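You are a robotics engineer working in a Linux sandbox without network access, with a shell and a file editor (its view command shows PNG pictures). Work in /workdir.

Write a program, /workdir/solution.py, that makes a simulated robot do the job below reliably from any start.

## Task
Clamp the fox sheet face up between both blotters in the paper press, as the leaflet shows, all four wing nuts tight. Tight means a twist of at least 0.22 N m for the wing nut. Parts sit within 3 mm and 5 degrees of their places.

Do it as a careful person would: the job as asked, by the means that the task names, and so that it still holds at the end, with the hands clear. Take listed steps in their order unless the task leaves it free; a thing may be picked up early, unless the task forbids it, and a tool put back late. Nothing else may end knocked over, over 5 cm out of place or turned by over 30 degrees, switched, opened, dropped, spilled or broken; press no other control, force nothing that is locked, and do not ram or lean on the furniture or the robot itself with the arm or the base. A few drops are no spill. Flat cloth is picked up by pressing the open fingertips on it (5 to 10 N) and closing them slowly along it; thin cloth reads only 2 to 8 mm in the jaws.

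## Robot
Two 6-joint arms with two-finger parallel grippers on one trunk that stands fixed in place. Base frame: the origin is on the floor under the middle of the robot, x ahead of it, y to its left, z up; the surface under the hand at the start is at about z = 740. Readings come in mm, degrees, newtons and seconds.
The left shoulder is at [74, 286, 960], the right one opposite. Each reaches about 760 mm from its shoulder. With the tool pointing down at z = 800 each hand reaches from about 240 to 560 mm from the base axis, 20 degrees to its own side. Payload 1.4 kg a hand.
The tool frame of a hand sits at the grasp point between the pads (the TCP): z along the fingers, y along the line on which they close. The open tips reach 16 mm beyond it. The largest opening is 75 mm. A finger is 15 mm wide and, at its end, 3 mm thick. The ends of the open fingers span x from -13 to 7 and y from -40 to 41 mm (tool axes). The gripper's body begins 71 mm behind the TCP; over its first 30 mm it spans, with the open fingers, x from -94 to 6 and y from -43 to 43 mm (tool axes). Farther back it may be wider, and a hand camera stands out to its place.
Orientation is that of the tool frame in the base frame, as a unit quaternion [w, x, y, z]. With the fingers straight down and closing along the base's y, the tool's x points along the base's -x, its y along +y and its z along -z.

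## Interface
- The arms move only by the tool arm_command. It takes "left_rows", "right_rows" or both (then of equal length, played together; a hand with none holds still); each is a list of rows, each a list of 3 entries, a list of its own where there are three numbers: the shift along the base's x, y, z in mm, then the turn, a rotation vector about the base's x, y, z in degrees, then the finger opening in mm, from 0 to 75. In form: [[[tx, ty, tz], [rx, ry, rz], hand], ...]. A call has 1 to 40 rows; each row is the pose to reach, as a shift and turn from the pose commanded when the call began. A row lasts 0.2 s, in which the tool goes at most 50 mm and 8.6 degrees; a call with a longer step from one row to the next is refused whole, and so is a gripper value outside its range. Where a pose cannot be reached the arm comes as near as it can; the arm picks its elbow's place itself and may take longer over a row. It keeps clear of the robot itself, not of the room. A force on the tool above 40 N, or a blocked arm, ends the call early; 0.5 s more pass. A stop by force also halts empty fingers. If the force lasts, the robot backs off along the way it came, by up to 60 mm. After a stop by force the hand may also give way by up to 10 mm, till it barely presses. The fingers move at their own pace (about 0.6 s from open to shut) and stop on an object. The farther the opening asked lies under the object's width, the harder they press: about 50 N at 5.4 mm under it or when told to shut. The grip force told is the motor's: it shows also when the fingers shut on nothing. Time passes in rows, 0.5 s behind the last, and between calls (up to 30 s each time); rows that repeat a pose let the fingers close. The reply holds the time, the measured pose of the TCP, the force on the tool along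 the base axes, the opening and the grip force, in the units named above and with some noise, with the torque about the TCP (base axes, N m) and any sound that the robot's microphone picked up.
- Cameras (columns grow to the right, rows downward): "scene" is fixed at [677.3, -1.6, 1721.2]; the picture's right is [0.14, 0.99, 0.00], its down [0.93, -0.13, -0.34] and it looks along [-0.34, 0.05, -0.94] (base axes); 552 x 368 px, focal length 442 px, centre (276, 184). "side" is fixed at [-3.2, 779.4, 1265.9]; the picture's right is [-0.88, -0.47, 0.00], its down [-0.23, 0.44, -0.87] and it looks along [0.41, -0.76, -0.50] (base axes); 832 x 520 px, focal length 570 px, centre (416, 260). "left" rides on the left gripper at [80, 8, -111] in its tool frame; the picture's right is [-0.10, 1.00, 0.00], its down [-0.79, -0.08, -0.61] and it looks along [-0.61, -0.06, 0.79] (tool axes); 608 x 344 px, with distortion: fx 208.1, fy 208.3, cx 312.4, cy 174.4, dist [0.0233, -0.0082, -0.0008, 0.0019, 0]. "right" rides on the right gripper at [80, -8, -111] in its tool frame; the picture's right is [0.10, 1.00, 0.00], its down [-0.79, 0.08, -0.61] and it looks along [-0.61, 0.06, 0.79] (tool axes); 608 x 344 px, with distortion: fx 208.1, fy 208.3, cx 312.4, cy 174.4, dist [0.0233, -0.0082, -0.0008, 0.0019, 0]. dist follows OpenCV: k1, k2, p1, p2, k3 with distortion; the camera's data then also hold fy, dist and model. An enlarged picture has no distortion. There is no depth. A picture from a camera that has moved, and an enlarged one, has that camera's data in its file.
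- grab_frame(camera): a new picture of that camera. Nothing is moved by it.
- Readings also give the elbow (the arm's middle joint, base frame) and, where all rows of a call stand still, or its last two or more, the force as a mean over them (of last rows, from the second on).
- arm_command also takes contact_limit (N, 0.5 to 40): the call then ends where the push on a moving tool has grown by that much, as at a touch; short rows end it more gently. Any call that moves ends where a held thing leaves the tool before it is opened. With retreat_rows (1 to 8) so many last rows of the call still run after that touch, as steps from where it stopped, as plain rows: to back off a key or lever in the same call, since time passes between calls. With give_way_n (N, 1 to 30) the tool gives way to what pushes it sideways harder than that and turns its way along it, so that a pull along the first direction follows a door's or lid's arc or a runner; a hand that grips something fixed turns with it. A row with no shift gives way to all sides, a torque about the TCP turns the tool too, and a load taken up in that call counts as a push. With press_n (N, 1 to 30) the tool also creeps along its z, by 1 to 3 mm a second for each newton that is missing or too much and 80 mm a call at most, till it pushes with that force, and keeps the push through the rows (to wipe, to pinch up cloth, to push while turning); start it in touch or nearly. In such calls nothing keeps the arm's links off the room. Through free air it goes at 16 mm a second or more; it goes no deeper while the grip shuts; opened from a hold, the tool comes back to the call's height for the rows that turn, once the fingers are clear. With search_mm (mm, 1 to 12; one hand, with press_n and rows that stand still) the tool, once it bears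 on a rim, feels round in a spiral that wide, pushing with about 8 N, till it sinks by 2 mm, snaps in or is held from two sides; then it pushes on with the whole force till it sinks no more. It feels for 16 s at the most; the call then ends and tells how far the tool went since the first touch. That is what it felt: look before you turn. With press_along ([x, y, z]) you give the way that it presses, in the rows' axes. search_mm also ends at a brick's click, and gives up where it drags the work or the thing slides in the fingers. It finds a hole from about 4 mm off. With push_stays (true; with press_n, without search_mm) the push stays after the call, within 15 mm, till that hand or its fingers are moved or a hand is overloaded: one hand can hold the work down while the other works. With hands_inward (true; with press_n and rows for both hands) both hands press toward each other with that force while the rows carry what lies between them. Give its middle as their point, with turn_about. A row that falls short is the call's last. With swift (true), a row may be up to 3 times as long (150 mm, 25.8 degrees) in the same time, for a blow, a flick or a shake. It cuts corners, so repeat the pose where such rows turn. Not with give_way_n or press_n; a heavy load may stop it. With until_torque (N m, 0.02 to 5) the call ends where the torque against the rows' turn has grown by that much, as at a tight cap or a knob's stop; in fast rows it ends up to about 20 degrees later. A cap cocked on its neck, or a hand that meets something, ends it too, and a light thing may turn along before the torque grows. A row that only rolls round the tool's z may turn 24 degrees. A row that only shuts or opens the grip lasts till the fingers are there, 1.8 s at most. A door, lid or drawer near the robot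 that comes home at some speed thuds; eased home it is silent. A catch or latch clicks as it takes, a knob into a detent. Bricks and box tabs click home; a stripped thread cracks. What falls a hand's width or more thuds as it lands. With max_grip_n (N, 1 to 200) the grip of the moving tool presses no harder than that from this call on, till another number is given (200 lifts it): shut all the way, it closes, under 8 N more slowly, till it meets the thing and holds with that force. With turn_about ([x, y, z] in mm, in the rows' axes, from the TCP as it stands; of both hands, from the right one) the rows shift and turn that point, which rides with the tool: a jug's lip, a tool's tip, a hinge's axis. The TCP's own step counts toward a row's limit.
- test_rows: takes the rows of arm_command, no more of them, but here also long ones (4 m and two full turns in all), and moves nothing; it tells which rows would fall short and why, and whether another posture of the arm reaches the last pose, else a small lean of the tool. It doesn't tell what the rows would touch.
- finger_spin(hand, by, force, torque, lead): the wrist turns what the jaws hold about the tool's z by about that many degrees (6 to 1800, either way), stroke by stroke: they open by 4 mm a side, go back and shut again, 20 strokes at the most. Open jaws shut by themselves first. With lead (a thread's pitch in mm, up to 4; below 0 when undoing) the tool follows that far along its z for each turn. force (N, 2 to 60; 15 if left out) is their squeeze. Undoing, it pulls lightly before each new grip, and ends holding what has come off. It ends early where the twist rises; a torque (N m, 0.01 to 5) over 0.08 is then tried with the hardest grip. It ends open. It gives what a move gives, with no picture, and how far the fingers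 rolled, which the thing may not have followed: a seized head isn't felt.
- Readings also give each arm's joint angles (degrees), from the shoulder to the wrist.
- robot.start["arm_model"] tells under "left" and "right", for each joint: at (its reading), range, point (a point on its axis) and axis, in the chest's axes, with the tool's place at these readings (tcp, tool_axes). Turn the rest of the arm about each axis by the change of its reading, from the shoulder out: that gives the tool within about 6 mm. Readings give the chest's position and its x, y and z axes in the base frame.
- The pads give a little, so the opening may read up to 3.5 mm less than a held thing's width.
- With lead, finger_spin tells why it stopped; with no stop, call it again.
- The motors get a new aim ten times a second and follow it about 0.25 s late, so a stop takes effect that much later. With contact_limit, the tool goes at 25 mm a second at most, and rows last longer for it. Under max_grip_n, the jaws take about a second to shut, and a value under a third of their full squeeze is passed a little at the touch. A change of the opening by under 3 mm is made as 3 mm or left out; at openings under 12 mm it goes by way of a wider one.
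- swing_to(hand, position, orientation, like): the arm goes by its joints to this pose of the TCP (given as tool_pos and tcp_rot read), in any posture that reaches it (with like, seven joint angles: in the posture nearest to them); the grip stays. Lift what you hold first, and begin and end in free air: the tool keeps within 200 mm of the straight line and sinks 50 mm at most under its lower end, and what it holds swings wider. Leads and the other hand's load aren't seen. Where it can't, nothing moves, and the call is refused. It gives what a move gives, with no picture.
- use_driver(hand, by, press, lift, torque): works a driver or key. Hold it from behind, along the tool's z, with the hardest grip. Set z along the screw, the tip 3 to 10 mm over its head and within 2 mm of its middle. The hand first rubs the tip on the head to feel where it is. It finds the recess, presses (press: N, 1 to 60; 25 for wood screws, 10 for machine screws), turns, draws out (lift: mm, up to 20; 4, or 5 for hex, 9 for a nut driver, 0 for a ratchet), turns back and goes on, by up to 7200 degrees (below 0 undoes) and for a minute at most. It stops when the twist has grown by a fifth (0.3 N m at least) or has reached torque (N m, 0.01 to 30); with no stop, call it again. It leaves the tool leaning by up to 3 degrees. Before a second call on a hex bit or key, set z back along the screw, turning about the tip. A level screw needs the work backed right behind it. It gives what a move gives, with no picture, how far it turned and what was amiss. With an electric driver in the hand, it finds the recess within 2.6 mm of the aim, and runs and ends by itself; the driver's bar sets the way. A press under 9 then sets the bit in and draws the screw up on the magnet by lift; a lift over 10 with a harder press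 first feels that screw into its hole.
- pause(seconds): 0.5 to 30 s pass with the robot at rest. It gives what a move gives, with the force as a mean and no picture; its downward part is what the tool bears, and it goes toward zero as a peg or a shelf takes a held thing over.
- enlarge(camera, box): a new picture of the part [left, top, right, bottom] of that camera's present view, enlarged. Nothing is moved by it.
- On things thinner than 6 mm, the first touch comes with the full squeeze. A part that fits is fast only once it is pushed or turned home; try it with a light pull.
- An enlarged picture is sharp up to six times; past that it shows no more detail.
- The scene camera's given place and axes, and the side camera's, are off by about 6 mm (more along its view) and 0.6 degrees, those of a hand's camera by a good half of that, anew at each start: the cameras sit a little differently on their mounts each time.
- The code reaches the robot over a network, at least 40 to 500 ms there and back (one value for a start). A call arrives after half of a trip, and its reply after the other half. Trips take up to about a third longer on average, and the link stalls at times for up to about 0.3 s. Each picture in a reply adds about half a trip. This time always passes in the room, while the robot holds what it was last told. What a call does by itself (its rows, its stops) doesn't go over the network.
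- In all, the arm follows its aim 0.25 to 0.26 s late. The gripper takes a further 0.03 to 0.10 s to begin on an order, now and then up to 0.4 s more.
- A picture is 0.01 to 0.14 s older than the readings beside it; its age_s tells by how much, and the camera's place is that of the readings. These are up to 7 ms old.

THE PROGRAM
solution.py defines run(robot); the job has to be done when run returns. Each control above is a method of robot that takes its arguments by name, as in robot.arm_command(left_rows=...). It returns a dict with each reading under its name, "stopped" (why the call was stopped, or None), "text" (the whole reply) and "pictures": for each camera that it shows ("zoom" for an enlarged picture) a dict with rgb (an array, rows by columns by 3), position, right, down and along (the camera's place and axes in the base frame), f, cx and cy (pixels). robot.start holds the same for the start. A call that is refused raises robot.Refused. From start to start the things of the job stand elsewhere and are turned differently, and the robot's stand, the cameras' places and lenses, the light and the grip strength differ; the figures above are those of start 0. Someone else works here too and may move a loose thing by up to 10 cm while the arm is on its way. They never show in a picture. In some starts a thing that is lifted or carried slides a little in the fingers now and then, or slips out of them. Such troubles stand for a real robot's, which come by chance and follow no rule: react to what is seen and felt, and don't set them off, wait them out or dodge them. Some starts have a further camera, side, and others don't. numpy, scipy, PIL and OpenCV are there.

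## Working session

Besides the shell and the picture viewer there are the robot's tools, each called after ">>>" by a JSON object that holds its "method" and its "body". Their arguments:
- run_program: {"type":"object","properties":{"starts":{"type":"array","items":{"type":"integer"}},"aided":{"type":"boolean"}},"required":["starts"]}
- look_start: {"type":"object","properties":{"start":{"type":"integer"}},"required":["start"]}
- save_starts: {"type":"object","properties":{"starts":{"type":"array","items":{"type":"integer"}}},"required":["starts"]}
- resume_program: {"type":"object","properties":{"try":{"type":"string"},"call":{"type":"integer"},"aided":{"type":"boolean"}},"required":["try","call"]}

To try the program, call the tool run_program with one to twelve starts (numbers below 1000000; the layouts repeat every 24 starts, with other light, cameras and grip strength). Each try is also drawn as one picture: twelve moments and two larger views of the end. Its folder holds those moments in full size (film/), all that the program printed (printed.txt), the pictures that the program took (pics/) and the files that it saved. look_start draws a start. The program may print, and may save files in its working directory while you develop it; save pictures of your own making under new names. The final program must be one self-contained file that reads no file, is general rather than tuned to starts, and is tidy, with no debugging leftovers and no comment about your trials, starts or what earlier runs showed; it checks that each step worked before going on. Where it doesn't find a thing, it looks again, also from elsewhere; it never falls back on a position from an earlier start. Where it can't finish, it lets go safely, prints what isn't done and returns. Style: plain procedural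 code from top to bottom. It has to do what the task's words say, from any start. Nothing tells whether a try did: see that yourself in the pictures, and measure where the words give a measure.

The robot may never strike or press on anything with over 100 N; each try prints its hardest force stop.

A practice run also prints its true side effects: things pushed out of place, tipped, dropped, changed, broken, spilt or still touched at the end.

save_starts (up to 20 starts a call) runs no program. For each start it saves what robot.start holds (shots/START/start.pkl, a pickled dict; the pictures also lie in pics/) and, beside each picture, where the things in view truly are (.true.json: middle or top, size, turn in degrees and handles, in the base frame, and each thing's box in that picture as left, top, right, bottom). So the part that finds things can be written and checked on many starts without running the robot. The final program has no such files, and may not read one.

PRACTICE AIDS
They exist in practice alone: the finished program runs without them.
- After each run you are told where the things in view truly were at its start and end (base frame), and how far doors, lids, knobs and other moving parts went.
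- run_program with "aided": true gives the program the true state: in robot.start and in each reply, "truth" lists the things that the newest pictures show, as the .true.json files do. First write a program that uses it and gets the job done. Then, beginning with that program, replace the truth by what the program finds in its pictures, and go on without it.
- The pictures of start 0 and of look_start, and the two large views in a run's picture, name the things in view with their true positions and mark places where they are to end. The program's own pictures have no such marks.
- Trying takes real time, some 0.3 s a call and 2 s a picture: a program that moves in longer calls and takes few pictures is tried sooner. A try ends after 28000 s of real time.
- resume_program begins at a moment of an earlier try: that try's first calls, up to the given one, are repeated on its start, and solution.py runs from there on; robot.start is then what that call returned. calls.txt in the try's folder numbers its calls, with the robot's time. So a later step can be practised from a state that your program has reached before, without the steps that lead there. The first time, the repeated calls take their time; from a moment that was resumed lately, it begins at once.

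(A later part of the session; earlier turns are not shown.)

```bash
cd /workdir && ls && wc -l src/*.py && cat src/b_arm.py
```

```text
ana1.py
ana2.py
ana3.py
ana4.py
build.py
cal1.pkl
cal1.py
cal2.py
col.py
ed.py
exp1.py
exp2.py
exp3.py
exp4.py
exp5.py
exp6.py
exp7.py
exp8.py
exp9.py
fing.py
fing2.py
lg.sh
lg2.sh
lib.py
map1.py
meas.py
meas2.py
meas3.py
mm.py
mont.py
off.py
old
pics
runs
shots
solution.py
src
start0
t1.py
t10.py
t11.py
t12.py
t13.py
t14.py
t2.py
t3.py
t4.py
t5.py
t6.py
t7.py
t8.py
t9.py
t_cand.py
tab.py
   123 src/a_geom.py
   351 src/b_arm.py
   165 src/c_vis.py
   207 src/d_shapes.py
   107 src/dev.py
   306 src/e_survey.py
    74 src/f_cal.py
    90 src/g_grip.py
   258 src/h_sheets.py
   163 src/i_plate.py
   198 src/j_small.py
   185 src/k_nuts.py
   228 src/l_moving.py
   240 src/m_steps.py
  2695 total
# ---------------------------------------------------------------- arm model

JOINT_RANGE = np.array([[-148, 148], [-88, 118], [-88, 85], [-178, -2], [-88, 88], [-118, 118.0]])
UPPER_ARM, FOREARM, WRIST, HAND = 264.0, np.array([245.0, 0, 60]), 74.0, np.array([44.0, 0, 166.3])
FRICTION_BAND = np.array([0.19, 0.7, 0.45, 0.35, 0.34, 0.34])
GEAR_PLAY = 0.15
SOFTNESS = np.array([0.8, 0.8, 0.8, 5.7, 5.7, 5.7])
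# Spread of the arm's errors: joint zeros, sag, place of the arm, mount of its camera.
ERROR_SPREAD = np.array([1, 1, 2, 3, 3, 2, 0.01, 0.1, 0.3, 0.5, 0.4, 0.01,
                         15, 15, 15, 4, 4, 4, 0.4, 0.4, 0.4])


def chain(arm, q):
    """Points on the joint axes, the axes and the tool pose for joint angles q."""
    R1 = rot(Z, q[0])
    R2, R3, R4 = (R1 @ rot(Y, pitch) for pitch in np.cumsum(q[1:4]))
    R5 = R4 @ rot(X, q[4])
    R6 = R5 @ rot(Z, q[5]) @ FLIP
    steps = [arm.root, R1 @ [20, 0, 0], R2[:, 2] * UPPER_ARM, R3 @ FOREARM, -R4[:, 2] * WRIST, 0 * Z]
    points = np.cumsum(steps, axis=0)
    axes = np.array([Z, R1[:, 1], R1[:, 1], R1[:, 1], R4[:, 0], R5[:, 2]])
    return points, axes, pose(R6, points[5] + R6 @ HAND)


def forward(arm, q):
    return chain(arm, q)[2]


def inverse(arm, T):
    """Joint angles for a tool pose, and how many mm the arm is short of full stretch."""
    wrist = T[:3, 3] - T[:3, :3] @ HAND - arm.root
    pan = heading(wrist)
    M = rot(Z, -pan) @ T[:3, :3] @ FLIP
    pitch, side, roll = np.degrees([np.arctan2(M[0, 2], M[2, 2]), np.arcsin(np.clip(-M[1, 2], -1, 1)),
                                    np.arctan2(M[1, 0], M[1, 1])])
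    v = rot(Z, -pan) @ wrist - [20, 0, 0] + rot(Y, pitch)[:, 2] * WRIST
    span, fore = np.hypot(v[0], v[2]), np.linalg.norm(FOREARM)
    bend = np.arccos(np.clip((span ** 2 - UPPER_ARM ** 2 - fore ** 2) / (2 * UPPER_ARM * fore), -1, 1))
    lift = np.degrees(np.arctan2(v[0], v[2]) - np.arctan2(fore * np.sin(bend), UPPER_ARM + fore * np.cos(bend)))
    elbow = np.degrees(bend - np.arctan2(FOREARM[0], FOREARM[2]))
    return np.array([pan, lift, elbow, pitch - lift - elbow, side, roll]), UPPER_ARM + fore - span


def gravity_torques(arm, q):
    points, axes, T = chain(arm, q)
    masses = [(1, 1.4, points[1:3].mean(0)), (2, 1.0, points[2:4].mean(0)), (4, 0.9, points[4]),
              (5, 0.7, points[4] + 85 * T[:3, 2])]
    torques = np.zeros(6)
    for joint, kg, centre in masses:
        torques[:joint + 1] += (np.cross(centre - points, -0.00981 * kg * Z) * axes).sum(1)[:joint + 1]
    return torques - [0, 7, 4, 0, 0, 0]


def load_torques(arm, q):
    """The joint torques from the burden, the force that is expected on the tool."""
    if not arm.burden.any():
        return np.zeros(6)
    points, axes, T = chain(arm, q)
    return (np.cross(T[:3, 3] - points, 0.001 * arm.burden) * axes).sum(1)


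def joint_errors(arm, q):
    return arm.errors[:6] + arm.errors[6:12] * (gravity_torques(arm, q) + load_torques(arm, q))


def true_pose(arm, q, play=0.0):
    return shifted(forward(arm, q + joint_errors(arm, q) + play * np.eye(6)[0]), arm.errors[12:15])


def joints_for(arm, T):
    """Joint readings that truly put the tool at T, and the room left to the arm's limits."""
    q, spare = inverse(arm, shifted(T, -arm.errors[12:15]))
    q = q - joint_errors(arm, q - arm.errors[:6])
    room = np.minimum(q - JOINT_RANGE[:, 0], JOINT_RANGE[:, 1] - q).min() - 1.5
    return q, min(room, spare - 3, (q[2] + 64) / 2)


def tool_pose(arm):
    return true_pose(arm, arm.q, arm.play)


def camera_mount(arm):
    return twisted(arm.mount, arm.errors[15:])


def read_pose(reading, name):
    w, x, y, z = reading[name + "_tcp_rot"]
    return pose(Rotation.from_quat([x, y, z, w]).as_matrix(), reading[name + "_tool_pos"])


def make_arm(name):
    start = job.robot.start
    first_axis = start["arm_model"][name]["point"][0]
    T = read_pose(start, name)
    arm = SimpleNamespace(name=name, side=1 if name == "left" else -1, command=T, errors=np.zeros(21),
                          root=np.add(start["chest position"], [first_axis[0], first_axis[1], 0]),
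                          mount=inv(T) @ camera_pose(start["pictures"][name]), play=0.0,
                          opening=75.0, held=None, hold=None, load=None, burden=0 * Z, sag=np.zeros(6),
                          adrift=False, calibrated=False)
    arm.q = inverse(arm, T)[0]
    return arm


def note(reply):
    """Takes over the readings of a reply."""
    for arm in job.arms:
        if arm.name + "_tool_pos" in reply:
            q = inverse(arm, read_pose(reply, arm.name))[0]
            arm.play = np.clip(arm.play - (q[0] - arm.q[0]), -GEAR_PLAY, GEAR_PLAY)
            arm.q = q
            arm.gap = reply[arm.name + "_finger_gap"]
            arm.force = np.array(reply.get(arm.name + "_mean force", reply[arm.name + "_wrist_force"]))
            arm.torque = np.array(reply[arm.name + "_wrist_torque"])
    return reply


# ---------------------------------------------------------------- clearance

def hand_balls(opening):
    """Balls (x, y, z, radius) that fill the hand, in tool axes."""
    finger = [(4, 1.5, 14, 2), (-3, 1.5, 14, 2), (3, 2.5, 5, 3), (-11, 2.5, 4, 3), (2, 3.5, -6, 4),
              (-19, 3.5, -6, 4), (0, 6, -20, 6), (-16, 6, -20, 6), (-32, 5, -20, 6), (-4, 10, -38, 10),
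              (-26, 10, -38, 10), (-48, 9, -40, 9), (-6, 16, -57, 12), (-34, 16, -57, 12),
              (-62, 16, -57, 12), (-86, 16, -57, 11)]
    balls = [(x, s * (y + opening / 2), z, r) for x, y, z, r in finger for s in (1, -1)]
    balls += [(x, y, -78, 12) for x in (-5, -32, -60, -86) for y in (-32, 0, 32)]
    balls += [(-44, 0, z, 31) for z in (-105, -135)] + [(-44, 0, -170, 40), (-84, 0, -100, 16)]
    balls += [(x, 0, -124, 10) for x in (10, 35, 60)] + [(87, 0, -121, 20)]
    return np.array(balls, float)


def tool_balls(T, opening, load=None):
    balls = hand_balls(opening)
    if load is not None:
        balls = np.vstack([balls, load])
    return np.c_[apply(T, balls[:, :3]), balls[:, 3]]


def arm_balls(arm, q, opening, load=None):
    points, axes, T = chain(arm, q + arm.errors[:6])
    links = [points[2] + f * (points[3] - points[2]) for f in (0, 0.25, 0.5, 0.75, 1)]
    links += [points[4] + 45 * axes[4], points[1:3].mean(0)]
    balls = np.vstack([np.c_[links, np.full(len(links), 42.0)], tool_balls(T, opening, load)])
    return balls + np.r_[arm.errors[12:15], 0]


def clearances(balls, skip=()):
    """For each thing of the room, the least distance to it from the balls."""
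    return np.array([(box_distance(T, half, balls[..., :3]) - balls[..., 3]).min(-1)
                     for name, (T, half) in obstacles().items() if not name.startswith(tuple(skip))])


def clearance(balls, skip=()):
    return clearances(balls, skip).min()


def arms_apart(arm, balls):
    other = job.arms[arm is job.arms[0]]
    theirs = arm_balls(other, other.q, other.opening, other.load)[::2]
    ours = balls.reshape(-1, 4)[::3]
    return (np.linalg.norm(ours[:, None, :3] - theirs[:, :3], axis=2) - ours[:, 3:] - theirs[:, 3]).min()


def posture_ok(arm, T, opening, margin, skip=(), load=None):
    q, room = joints_for(arm, T)
    return room > 0 and clearance(arm_balls(arm, q, opening, load), skip) > margin


def leg_clear(arm, qa, qb, margin):
    """Whether the joints can go straight from qa to qb; less room is asked to things close to the ends."""
    for degrees in (12, 1.5):
        steps = int(np.abs((qb - qa) * [1.5, 1.5, 1.2, 1, 1, 0.6]).max() / degrees) + 2
        balls = np.array([arm_balls(arm, q, arm.opening, arm.load) for q in np.linspace(qa, qb, steps)])
        room = clearances(balls)
        if (room.min(1) < np.minimum(margin, room[:, [0, -1]].min(1) - 1)).any() or arms_apart(arm, balls) < 25:
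            return False
    return True


def plan(arm, goal, margin=22):
    """Joint waypoints from the present posture to the goal that keep clear of the room."""
    def raised(q, height, back):
        T = true_pose(arm, q)
        inward = unit((arm.root - T[:3, 3]) * [1, 1, 0])
        high = joints_for(arm, shifted(T, height * Z + back * inward))[0]
        return np.clip(high, JOINT_RANGE[:, 0] + [4, 4, 26, 4, 4, 4], JOINT_RANGE[:, 1] - 4)

    lifts = [(0, 0), (35, 0), (80, 10), (140, 30), (210, 60)]
    pairs = sorted(itertools.product(lifts, lifts), key=lambda p: p[0][0] + p[1][0])
    routes = [[raised(arm.q, *a)] * (a[0] > 0) + [raised(goal, *b)] * (b[0] > 0) for a, b in pairs]
    for a, b in pairs:
        first, last = raised(arm.q, *a), raised(goal, *b)
        for folded in ([5, -5, -85], [-10, 0, -75]):
            middle = (first + last) / 2
            middle[1:4] = folded
            routes.append([first, middle, last])
    known = {}
    ends = clearances(np.array([arm_balls(arm, q, arm.opening, arm.load) for q in (arm.q, goal)]))
    for route in routes:
        points = [arm.q] + route + [goal]
        room = clearances(np.array([arm_balls(arm, q, arm.opening, arm.load) for q in points]))
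        if (room.min(1) < np.minimum(margin, ends.min(1) - 1)).any():
            continue
        for qa, qb in zip(points, points[1:]):
            key = (qa.tobytes(), qb.tobytes())
            if key not in known:
                known[key] = leg_clear(arm, qa, qb, margin)
            if not known[key]:
                break
        else:
            return points[1:]
    if margin > 8:
        return plan(arm, goal, margin / 2)
    raise Trouble("no clear way for the %s arm" % arm.name)


# ---------------------------------------------------------------- motion

def send(arm, commands, opening=None, **options):
    """Plays commanded tool poses as rows and returns the last reply."""
    if opening is not None:
        arm.opening = float(np.clip(opening, 0, 75))
    for first in range(0, len(commands), 40):
        part = commands[first:first + 40]
        steps = [between(arm.command, T) for T in part]
        rows = [[d[:3].tolist(), d[3:].tolist(), arm.opening] for d in steps]
        reply = note(job.robot.arm_command(**{arm.name + "_rows": rows}, **options))
        record(arm, [arm.command] + part, options)  # DEV
        arm.command = part[-1]
        if reply["stopped"]:
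            arm.command, arm.adrift = forward(arm, arm.q), True
            break
    return reply


def joint_rows(arm, waypoints, speed, start=None):
    """Commanded poses along joint waypoints at up to speed mm a row, eased at both ends."""
    points = [inverse(arm, arm.command)[0] if start is None else start] + list(waypoints)
    fine = [points[0]]
    for qa, qb in zip(points, points[1:]):
        count = int(np.abs(qb - qa).max() / 2) + 1
        fine += [qa + (qb - qa) * (i + 1) / count for i in range(count)]
    poses = [forward(arm, q) for q in fine]
    steps = np.array([between(A, B) for A, B in zip(poses, poses[1:])])
    cost = np.maximum(np.linalg.norm(steps[:, :3], axis=1) / speed,
                      np.linalg.norm(steps[:, 3:], axis=1) / min(8.0, speed / 3))
    along = np.r_[0, np.cumsum(cost + 1e-9)]
    count = int(along[-1]) + 1
    pace = np.r_[0.5, np.ones(count - 1), 0.5] if count > 2 else np.ones(count)
    marks = np.cumsum(pace) / pace.sum() * along[-1]
    return [forward(arm, np.array([np.interp(m, along, joint) for joint in np.transpose(fine)])) for m in marks]


def against_friction(arm, goal, start):
    """The joint command that ends at the goal readings although the joints drag."""
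    command = goal + arm.sag + FRICTION_BAND * np.clip((goal - start) / 0.12, -1, 1) - SOFTNESS * load_torques(arm, goal)
    return np.clip(command, JOINT_RANGE[:, 0] + 0.3, JOINT_RANGE[:, 1] - 0.3)


def goal_joints(arm, T):
    q, room = joints_for(arm, T)
    if room < -30:
        raise Trouble("out of the %s arm's reach" % arm.name)
    q[0] -= np.clip(arm.play - 3 * (q[0] - arm.play - arm.q[0]), -GEAR_PLAY, GEAR_PLAY)
    return q


def checked(reply):
    if reply["stopped"]:
        raise Trouble("the arm was stopped: " + reply["stopped"])
    return reply


def regain(arm):
    """After a stopped call the commanded pose is not known exactly; this sets it anew, in free air."""
    if arm.adrift:
        T = forward(arm, arm.q)
        x, y, z, w = Rotation.from_matrix(T[:3, :3]).as_quat()
        note(job.robot.swing_to(hand=arm.name, position=T[:3, 3].tolist(), orientation=[w, x, y, z]))
        arm.command, arm.adrift = T, False


def travel_joints(arm, goal, speed=46):
    """Goes to a posture in free air by a clear way, slowing down at its corners."""
    regain(arm)
    route, rows = plan(arm, goal), []
    route = [against_friction(arm, end, start) for start, end in zip([arm.q] + route, route)]
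    for start, end in zip([None] + route, route):
        rows += joint_rows(arm, [end], speed, start)
    return checked(send(arm, rows))


def travel(arm, T, opening=None, speed=46):
    """Takes the tool to a pose in free air, with the other arm folded away."""
    if opening is not None and abs(opening - arm.opening) > 2:
        arm.opening = opening
    park(job.arms[arm is job.arms[0]])
    return travel_joints(arm, goal_joints(arm, T), speed)


def glide_route(arm, poses):
    """Joint commands that take the tool along straight lines through the poses."""
    route, here, q = [], tool_pose(arm), arm.q
    for T in poses:
        d = between(here, T)
        count = int(max(np.linalg.norm(d[:3]) / 8, np.linalg.norm(d[3:]) / 4)) + 1
        for i in range(count):
            goal = goal_joints(arm, twisted(here, d * (i + 1) / count))
            route.append(against_friction(arm, goal, q))
            q = goal
        here = T
    return route


def glide(arm, *poses, opening=None, speed=20, **options):
    return send(arm, joint_rows(arm, glide_route(arm, poses), speed), opening, **options)


def settle(arm, T, within=0.8, tries=6):
    """Corrects the command until the readings put the tool at T; the wrist takes up the last bit."""
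    for _ in range(tries):
        off = between(tool_pose(arm), T)
        aside, close = np.hypot(*off[:2]), abs(off[2]) < 1 + within and np.linalg.norm(off[3:]) < 1.4
        if close and aside < within:
            return
        goal = goal_joints(arm, T)
        if close and aside < 3:
            points, axes, here = chain(arm, arm.q + arm.errors[:6])
            levers = np.radians(np.cross(axes, here[:3, 3] - points))[3:5, :2]
            goal = arm.q + np.r_[0, 0, 0, np.linalg.solve(levers @ levers.T + 0.3 * np.eye(2), levers @ off[:2]), 0]
        moving = np.abs(goal - arm.q) > 0.05
        command = np.where(moving, against_friction(arm, goal, arm.q), inverse(arm, arm.command)[0])
        checked(send(arm, joint_rows(arm, [command], 20)))
        limit = 0.4 + np.linalg.norm(arm.burden) / 3
        arm.sag = np.clip(arm.sag + 0.3 * (goal - arm.q) * moving, -limit, limit)
    log("settle gave up", between(tool_pose(arm), T))  # DEV


def fingers(arm, opening, force=200):
    """Opens or shuts the fingers and returns the gap."""
    send(arm, [arm.command], opening, max_grip_n=force)
    return arm.gap


def park(arm):
    """Folds the arm away to its own side, out of the fixed camera's view of the board."""
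    goal = np.array([85 * arm.side, -5, 5, -20, 0, 0.0])
    if np.abs(goal - arm.q).max() > 5:
        travel_joints(arm, goal)
```

```bash
cd /workdir && cat src/j_small.py src/k_nuts.py
```

```text
# ---------------------------------------------------------------- washers and nuts in the hand

# With this lean the wrist stands over the fingertips, so the arm hardly moves as they turn.
SPIN_LEAN = 11


def lies_flat(part):
    return tilt_of(part.T) < 14


def underside(kind):
    return kind.middle[2] - kind.half[2]


def grip_size(part):
    """The part's width where it is gripped, and the opening with which the fingers come."""
    if part.kind is WASHER:
        return 22, 36
    return (16, 30) if lies_flat(part) else (39.5, 54)


def grip_pose(part, turn, lean):
    """The tool round a washer, the hub of a standing nut or the wing tips of a lying one."""
    T = part.T
    if lies_flat(part):
        bottom = apply(T, underside(part.kind) * Z)
        return tips_round(bottom + 4 * Z, pointing_down(heading(T[:3, 0]) + turn, lean), bottom[2])
    if part.kind is WASHER:
        return tips_round(apply(T, 3 * Z), pointing_down(heading(T[:3, 2]) + turn, lean), max(BOARD_Z, T[2, 3] - 9))
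    return tips_round(apply(T, 12 * Z), pointing_down(heading(T[:3, 0]) + 90 + turn, lean), T[2, 3] - 8)


def best_grip(arm, part, lean, original=None):
    """The room to spare and the turn of the best grip with this lean; a part may be a stand-in for its original."""
    turns = range(0, 360, 20) if part.kind is WASHER and lies_flat(part) else (0, 180)
    return max((min(15, room_for(arm, grip_pose(part, turn, lean), grip_size(part)[1], [name_of(original or part)]))
                - abs(joints_for(arm, grip_pose(part, turn, lean))[0][5]) / 200, turn) for turn in turns)


def pick_small(arm, part, turn, lean):
    width, opening = grip_size(part)
    spread = resting_poses(part.kind, *part.T[:2, 3])[1]
    travel(arm, shifted(grip_pose(part, turn, lean), 42 * Z), opening)
    look_at(arm, part, spread)
    above = shifted(grip_pose(part, turn, lean), (np.ptp(apply(part.T, np.vstack(part.kind.body))[:, 2]) + 4) * Z)
    checked(glide(arm, above))
    settle(arm, above, 1.2)
    look_at(arm, part, spread, 6)
    T = grip_pose(part, turn, lean)
    bear_down(arm, T)
    log("down", between(T, tool_pose(arm)), arm.force)  # DEV
    if tool_pose(arm)[2, 3] > T[2, 3] + 4:
        raise Trouble("the fingers did not get down beside the part")
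    take_hold(arm, part, width)
    carry(arm, inv(T) @ part.T)
    checked(send(arm, [forward(arm, arm.q)]))
    checked(rise(arm, 35))


def in_tool_axes(arm, view):
    back = inv(tool_pose(arm))
    return SimpleNamespace(**{**vars(view), "T": back @ view.T, "screens": [apply(back, body) for body in view.screens]})


def see_hold(arm, view):
    """Measures how the small part lies in the hand; that it has sunk or tipped is believed only where it is plain."""
    view, kind = in_tool_axes(arm, view), arm.held.kind
    hold, found = best_fit(view, kind, [shifted(arm.hold, x * X) for x in (0, 2, -2, -5)], 2.5, [4, 0.3, 0.02, 0.05, 0.05, 3], 0.75)
    sunk, sunk_fit = best_fit(view, kind, [hold, shifted(hold, [-2, 0, 3])], 2.5, [4, 0.3, 2, 0.05, 0.05, 3], max(0.7, found))
    tipped, tipped_fit = best_fit(view, kind, [sunk], 2.5, [4, 0.3, 2, 0.05, 8, 3])
    show("hold", view, hold[:3, 3], found, sunk[:3, 3], sunk_fit, between(arm.hold, tipped)[4], tipped_fit)  # DEV
    if abs(sunk[2, 3] - hold[2, 3]) > 2 and sunk_fit > found + 0.03:
        hold, found = sunk, sunk_fit
    if abs(between(hold, tipped)[4]) > 3 and tipped_fit > found + 0.1:
        hold, found = tipped, tipped_fit
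    if found < 0.4:
        raise Trouble("the part is no longer in the hand as it was")
    carry(arm, hold)


# ---------------------------------------------------------------- putting parts on the studs

def new_seats():
    """For each stud, in crosswise order: the parts on it, and how far its nut has come."""
    return [SimpleNamespace(index=i, washer=None, nut=None, down=False, tight=False) for i in (0, 2, 1, 3)]


def stud_tip(seat, base=None):
    return apply(job.base if base is None else base, STUDS[seat.index] + STUD_HEIGHT * Z)


def bare_length(seat):
    return STUD_HEIGHT - stack_height(3) - PLATE_THICK - (8 if seat.washer else 0)


def bare_stud(seat):
    """The stud as far as it shows, in axes at its tip."""
    length = bare_length(seat)
    marks = [circle(-length * Z, 11, 40) + (dark_inside,)] if seat.washer else []
    return make_kind([np.vstack([cylinder(4, -length, -1), circle(0 * Z, 3, 32)[0]])], steely, any_edge, 0.8, marks)


def on_stud(seat, yaw, lean, base=None):
    """The tool pose in which the hand holds a part that is all the way down on the stud."""
    bottom = stud_tip(seat, base) - bare_length(seat) * Z
    return tips_round(bottom + 4 * Z, pointing_down(yaw, lean), bottom[2])


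def names_at(seat):
    return ["stud%d" % seat.index] + [name_of(part) for part in (seat.washer, seat.nut) if part]


def best_approach(arm, seat, lean):
    """The room to spare and the yaw with which a washer is best put on this stud."""
    outward = heading(stud_tip(seat) - arm.root)
    return max((min(15, room_for(arm, on_stud(seat, outward + turn, lean), 36, names_at(seat), lift=60))
                - abs(turn) / 200, outward + turn) for turn in range(-100, 101, 20))


def find_stud(view, seat, tip, reach):
    T, found = locate(view, bare_stud(seat), [flat(*tip)], reach, [reach, reach, 0.4, 0.01, 0.01, 0.01])
    show("stud", view, T[:3, 3] - tip, found)  # DEV
    if found < 0.4:
        raise Trouble("a stud is not where it was seen")
    return T[:3, 3]


def see_stud(arm, seat, tip, reach):
    """Measures in one picture the part in the hand and the stud below it; returns the stud's tip."""
    body = np.vstack(arm.held.kind.body)
    view = hand_view(arm, np.vstack([apply(tool_pose(arm) @ arm.hold, body), tip, tip - 20 * Z]), reach + 6)
    see_hold(arm, view)
    view.screens += [apply(tool_pose(arm) @ arm.hold, piece) for piece in arm.held.kind.body]
    return find_stud(view, seat, tip, reach)


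def holding_over(arm, tip, yaw, gap):
    """The tool pose that holds the part level and its underside gap mm over the tip."""
    R = inv(arm.hold)[:3, :3]
    T = flat(*tip + (gap - underside(arm.held.kind)) * Z, yaw - heading(-R[:, 0]))
    return T @ inv(arm.hold)


def gap_over(arm, tip):
    return apply(tool_pose(arm) @ arm.hold, underside(arm.held.kind) * Z) - tip


def line_up(arm, seat, yaw):
    """Brings the held part just over the stud, guided by the hand's camera; returns the stud's tip."""
    travel(arm, holding_over(arm, stud_tip(seat), yaw, 28))
    tip = see_stud(arm, seat, stud_tip(seat), 18)
    checked(glide(arm, holding_over(arm, tip, yaw, 7), speed=10))
    for _ in range(3):
        settle(arm, holding_over(arm, tip, yaw, 7), 0.4, 4)
        tip = see_stud(arm, seat, tip, 3)
        log("lined", gap_over(arm, tip))  # DEV
        if np.hypot(*gap_over(arm, tip)[:2]) < 0.7:
            break
    return tip


def circling(T, radius):
    return [shifted(T, point) for point in circle(0 * Z, radius, 10)[0]] + [T]


def washer_place(seat, tip):
    return flat(*tip - (bare_length(seat) - 4) * Z)


def washer_is_on(view, seat, tip):
    """Whether the view shows a washer lying round this stud, which had none."""
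    place = washer_place(seat, tip)
    view.screens.append(apply(flat(*tip), cylinder(4.5, 4 - bare_length(seat), 0)))
    T, found = best_fit(view, WASHER, [place], 3, [2, 2, 0.05, 0.05, 0.05, 0.05])
    show("seated", view, between(place, T), found)  # DEV
    return found > 0.45 and np.linalg.norm(between(place, T)[:2]) < 4


def fit_washer(arm, seat, yaw):
    """Lets the held washer down on the stud, feeling round for the bore where it meets the tip."""
    tip = line_up(arm, seat, yaw)
    checked(glide(arm, holding_over(arm, tip, yaw, -9), speed=4))
    for radius in (1.5, 2.8, 4):
        log("washer", gap_over(arm, tip), arm.force)  # DEV
        if gap_over(arm, tip)[2] < -5:
            break
        checked(glide(arm, *circling(holding_over(arm, tip, yaw, -9), radius), speed=1.5))
    if gap_over(arm, tip)[2] > -5:
        raise Trouble("a washer does not go on its stud")
    checked(glide(arm, shifted(tool_pose(arm), (-gap_over(arm, tip)[2] - bare_length(seat) + 2) * Z), speed=5))
    washer = arm.held
    let_go(arm, 36)
    checked(rise(arm, 35))
    if not washer_is_on(hand_view(arm, washer_place(seat, tip)[:3, 3], 28), seat, tip):
        raise Trouble("a washer did not stay on its stud")
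    washer.T, washer.state, seat.washer = washer_place(seat, stud_tip(seat)), "on", washer


# ---------------------------------------------------------------- wing nuts

PITCH, NUT_OPENING = 1.25, 56
# The nuts are first left this far over their washers, so that none of them tips the plate.
SLACK = 0.9
TIGHT_TORQUE = 0.36


def middle_yaw(arm, point):
    """The yaw of the hand over the point at which the wrist can turn equally far both ways."""
    outward = heading(point - arm.root)
    return outward - joints_for(arm, round_hub(point, outward))[0][5]


def spin_room(arm, seat, base=None):
    """The room to spare that the arm has for half-turn strokes at this stud."""
    outward, room = heading(stud_tip(seat, base) - arm.root), 99
    for turn in (0, 90, -90, 45, -45):
        T = on_stud(seat, outward + turn, SPIN_LEAN, base)
        room = min(room, joints_for(arm, shifted(T, 40 * Z))[1], joints_for(arm, T)[1])
        if room < 0 or room_for(arm, T, NUT_OPENING, ["stud", "part", "base", "plate", "handle"], lift=40) < 0:
            return -1
    return room


def spinners(seat):
    """The arms that can turn a nut on this stud, the one with the most room first."""
    rated = [(spin_room(arm, seat), arm) for arm in job.arms]
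    return [arm for room, arm in sorted(rated, key=lambda r: -r[0]) if room > 0]


def round_hub(bottom, yaw):
    """The tool pose with the fingers round the hub of a nut whose underside is at this point."""
    return tips_round(bottom + 6 * Z, pointing_down(yaw, SPIN_LEAN), bottom[2] + 3)


def swing(arm, T, axis, degrees, speed=25, **options):
    """Takes the tool from T round the upright line through the point axis."""
    poses = [turned(T, axis, Z, a) for a in np.linspace(0, degrees, int(abs(degrees) / 12) + 2)[1:]]
    return glide(arm, *poses, speed=speed, **options)


def see_nut(arm, seat, foot, gap, yaws):
    """Measures a nut on its stud: the middle of the washer's top, the gap between them and the wings' heading."""
    view = hand_view(arm, [foot - 8 * Z, foot + 30 * Z], 28)
    nut, found = locate(view, NUT, [flat(*foot + gap * Z, yaw) for yaw in yaws], 12, [10, 10, 0.02, 0.02, 0.02, 8])
    own = SimpleNamespace(**{**vars(view), "screens": view.screens + [apply(nut, piece) for piece in NUT.body]})
    under = flat(*nut[:2, 3], foot[2] - 4)
    away = unit((foot - view.T[:3, 3]) * [1, 1, 0])
    rim = make_kind(WASHER.body, darkness, dark_inside, 1)
    washer, washer_fit = best_fit(own, rim, [shifted(under, d * away) for d in (0, 3, -3, 6, -6)], 3,
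                                  [5, 5, 0.02, 0.02, 0.02, 0.02], 0.7)
    show("washer", own, washer[:3, 3] - foot, washer_fit)  # DEV
    foot, sight = apply(washer, 4 * Z), nut[:3, 3] - view.T[:3, 3]
    gap = nut[2, 3] - foot[2] + sight[2] * ((foot - nut[:3, 3]) @ away) / (sight @ away)
    nut, found = best_fit(view, NUT, [pose(nut[:3, :3], foot + gap * Z)], 1.5, [0.1, 0.1, 3, 0.02, 0.02, 5])
    show("nut", view, nut[2, 3] - foot[2], heading(nut[:3, 0]), found)  # DEV
    if found < 0.2 or washer_fit < 0.35 or not -3 < nut[2, 3] - foot[2] < 11:
        raise Trouble("a nut does not stand on its stud as it should")
    gap = max(0, nut[2, 3] - foot[2])
    seat.nut.T = flat(*stud_tip(seat) + (gap - bare_length(seat)) * Z, heading(nut[:3, 0]))
    return foot, gap, heading(nut[:3, 0])


def check_studs():
    """Looks with the fixed camera whether a washer or a nut has stayed on a stud or has left it."""
    for seat in job.seats:
        tip = stud_tip(seat)
        view = scene_view(tip, 40)
        brass = brassy(sample(view.image, project(view, circle(tip + 4 * Z, 6, 24)[0]))).mean()
        show("census", view, seat.index, brass)  # DEV
        if not seat.washer and washer_is_on(view, seat, tip):
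            seat.washer = new_part(WASHER, washer_place(seat, tip), "on")
            job.washers.append(seat.washer)
        elif seat.washer and not seat.nut and brass > 0.3:
            seat.nut = new_part(NUT, flat(*tip - 3 * Z), "on")
            job.nuts.append(seat.nut)
        elif seat.nut and not seat.down and brass < 0.1:
            seat.nut.state, seat.nut = "loose", None


def start_nut(arm, seat):
    """Sets the held nut on the stud, gives it half a turn and tries with a light pull that the thread has taken."""
    yaw = middle_yaw(arm, stud_tip(seat)) + 90
    tip = line_up(arm, seat, yaw)
    pressed = holding_over(arm, tip, yaw, -9)
    checked(glide(arm, pressed, speed=3))
    for radius in (1.5, 2.8, 4):
        log("nut on", gap_over(arm, tip), arm.force)  # DEV
        if gap_over(arm, tip)[2] < -3:
            break
        checked(glide(arm, *circling(pressed, radius), speed=1.5))
    checked(swing(arm, pressed, tip, -180, 18))
    low = gap_over(arm, tip)[2]
    checked(glide(arm, holding_over(arm, tip, yaw - 180, 6), speed=4))
    log("pull", low, gap_over(arm, tip), arm.force)  # DEV
    if gap_over(arm, tip)[2] > low + 4:
        raise Trouble("a nut does not take the thread")
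    checked(send(arm, [forward(arm, arm.q)]))
    seat.nut = arm.held
    let_go(arm, NUT_OPENING, "on")


def wings_at(arm, foot, wings):
    """The yaw that lines the fingers up with the wings, and how far the wrist can turn on from there."""
    middle = middle_yaw(arm, foot)
    ahead = 18 + wrap(wings - middle - 18, 180)
    return middle + ahead, ahead + 108


def come_to_nut(arm, seat):
    """Brings the open fingers to a nut on its stud and measures it."""
    foot = stud_tip(seat) - bare_length(seat) * Z
    gap, wings = seat.nut.T[2, 3] - foot[2], heading(seat.nut.T[:3, 0])
    if np.linalg.norm(tool_pose(arm)[:3, 3] - foot) > 45:
        travel(arm, shifted(round_hub(foot + gap * Z, wings_at(arm, foot, wings)[0]), 26 * Z), NUT_OPENING)
    return see_nut(arm, seat, foot, gap, wings + np.arange(0, 180, 15))


def shut_round(arm, T, width):
    """Shuts the fingers at T on a hub or a stud; goes higher where they meet the washer and lower where they miss."""
    opening = arm.opening
    for _ in range(4):
        settle(arm, T, 1.5, 3)
        gap = fingers(arm, 0)
        log("hub", between(T, tool_pose(arm))[:3], gap)  # DEV
        if width - 4 < gap < width + 2:
            return T
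        fingers(arm, opening)
        T = shifted(T, (tool_pose(arm)[2, 3] - T[2, 3] + (3 if gap > width else -3)) * Z)
        checked(glide(arm, T, speed=5))
    raise Trouble("the fingers did not close on a nut or a stud as they should")


def take_hub(arm, bottom, yaw):
    """Turns the open fingers round the stud to the yaw and shuts them on the nut's hub."""
    T, here, outward = round_hub(bottom, yaw), tool_pose(arm), heading(bottom - arm.root)
    start = outward + wrap(heading(-here[:3, 0]) - outward)
    height = (here[2, 3] - T[2, 3]) * (here[2, 3] - T[2, 3] > 8)
    if abs(yaw - start) > 3:
        checked(swing(arm, shifted(round_hub(bottom, start), height * Z), bottom, yaw - start))
    if height:
        checked(glide(arm, T, speed=10))
    return shut_round(arm, T, 16)


def turn_nut(arm, bottom, wings, degrees, torque, speed):
    """Turns a nut in strokes by the degrees or up to the torque; tells whether the torque stopped it."""
    while degrees > 20:
        yaw, travel_left = wings_at(arm, bottom, wings)
        stroke = min(degrees, 180, travel_left)
        reply = swing(arm, take_hub(arm, bottom, yaw), bottom, -stroke, speed, until_torque=torque)
        log("stroke", stroke, wrap(yaw - heading(-tool_pose(arm)[:3, 0]) - 90) + 90, arm.torque[2], arm.gap, reply["stopped"])  # DEV
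        fingers(arm, NUT_OPENING)
        regain(arm)
        if reply["stopped"]:
            return True
        bottom, wings, degrees = bottom - stroke * PITCH / 360 * Z, yaw - stroke + 1, degrees - stroke
    return False


def run_down(arm, seat):
    """Turns a started nut down until it is close over its washer."""
    for _ in range(5):
        foot, gap, wings = come_to_nut(arm, seat)
        degrees = (gap - SLACK) / PITCH * 360
        seat.down = degrees < 90
        if seat.down:
            break
        turn_nut(arm, foot + gap * Z, wings, min(degrees, 1260), 0.2, 25)
    checked(rise(arm, 35))
    if not seat.down:
        raise Trouble("a nut does not run down")


def tighten(arm, seat):
    """Turns a nut by half a turn at the most; tells whether it got tight and how far it went."""
    foot, gap, wings = come_to_nut(arm, seat)
    tight = turn_nut(arm, foot + gap * Z, wings, 180, TIGHT_TORQUE, 7.5)
    went = (wings - see_nut(arm, seat, foot, gap, wings + np.arange(0, 180, 15))[2] + 10) % 180 - 10
    log("TIGHTEN", seat.index, gap, tight, went)  # DEV
    checked(rise(arm, 35))
    return tight, went
```

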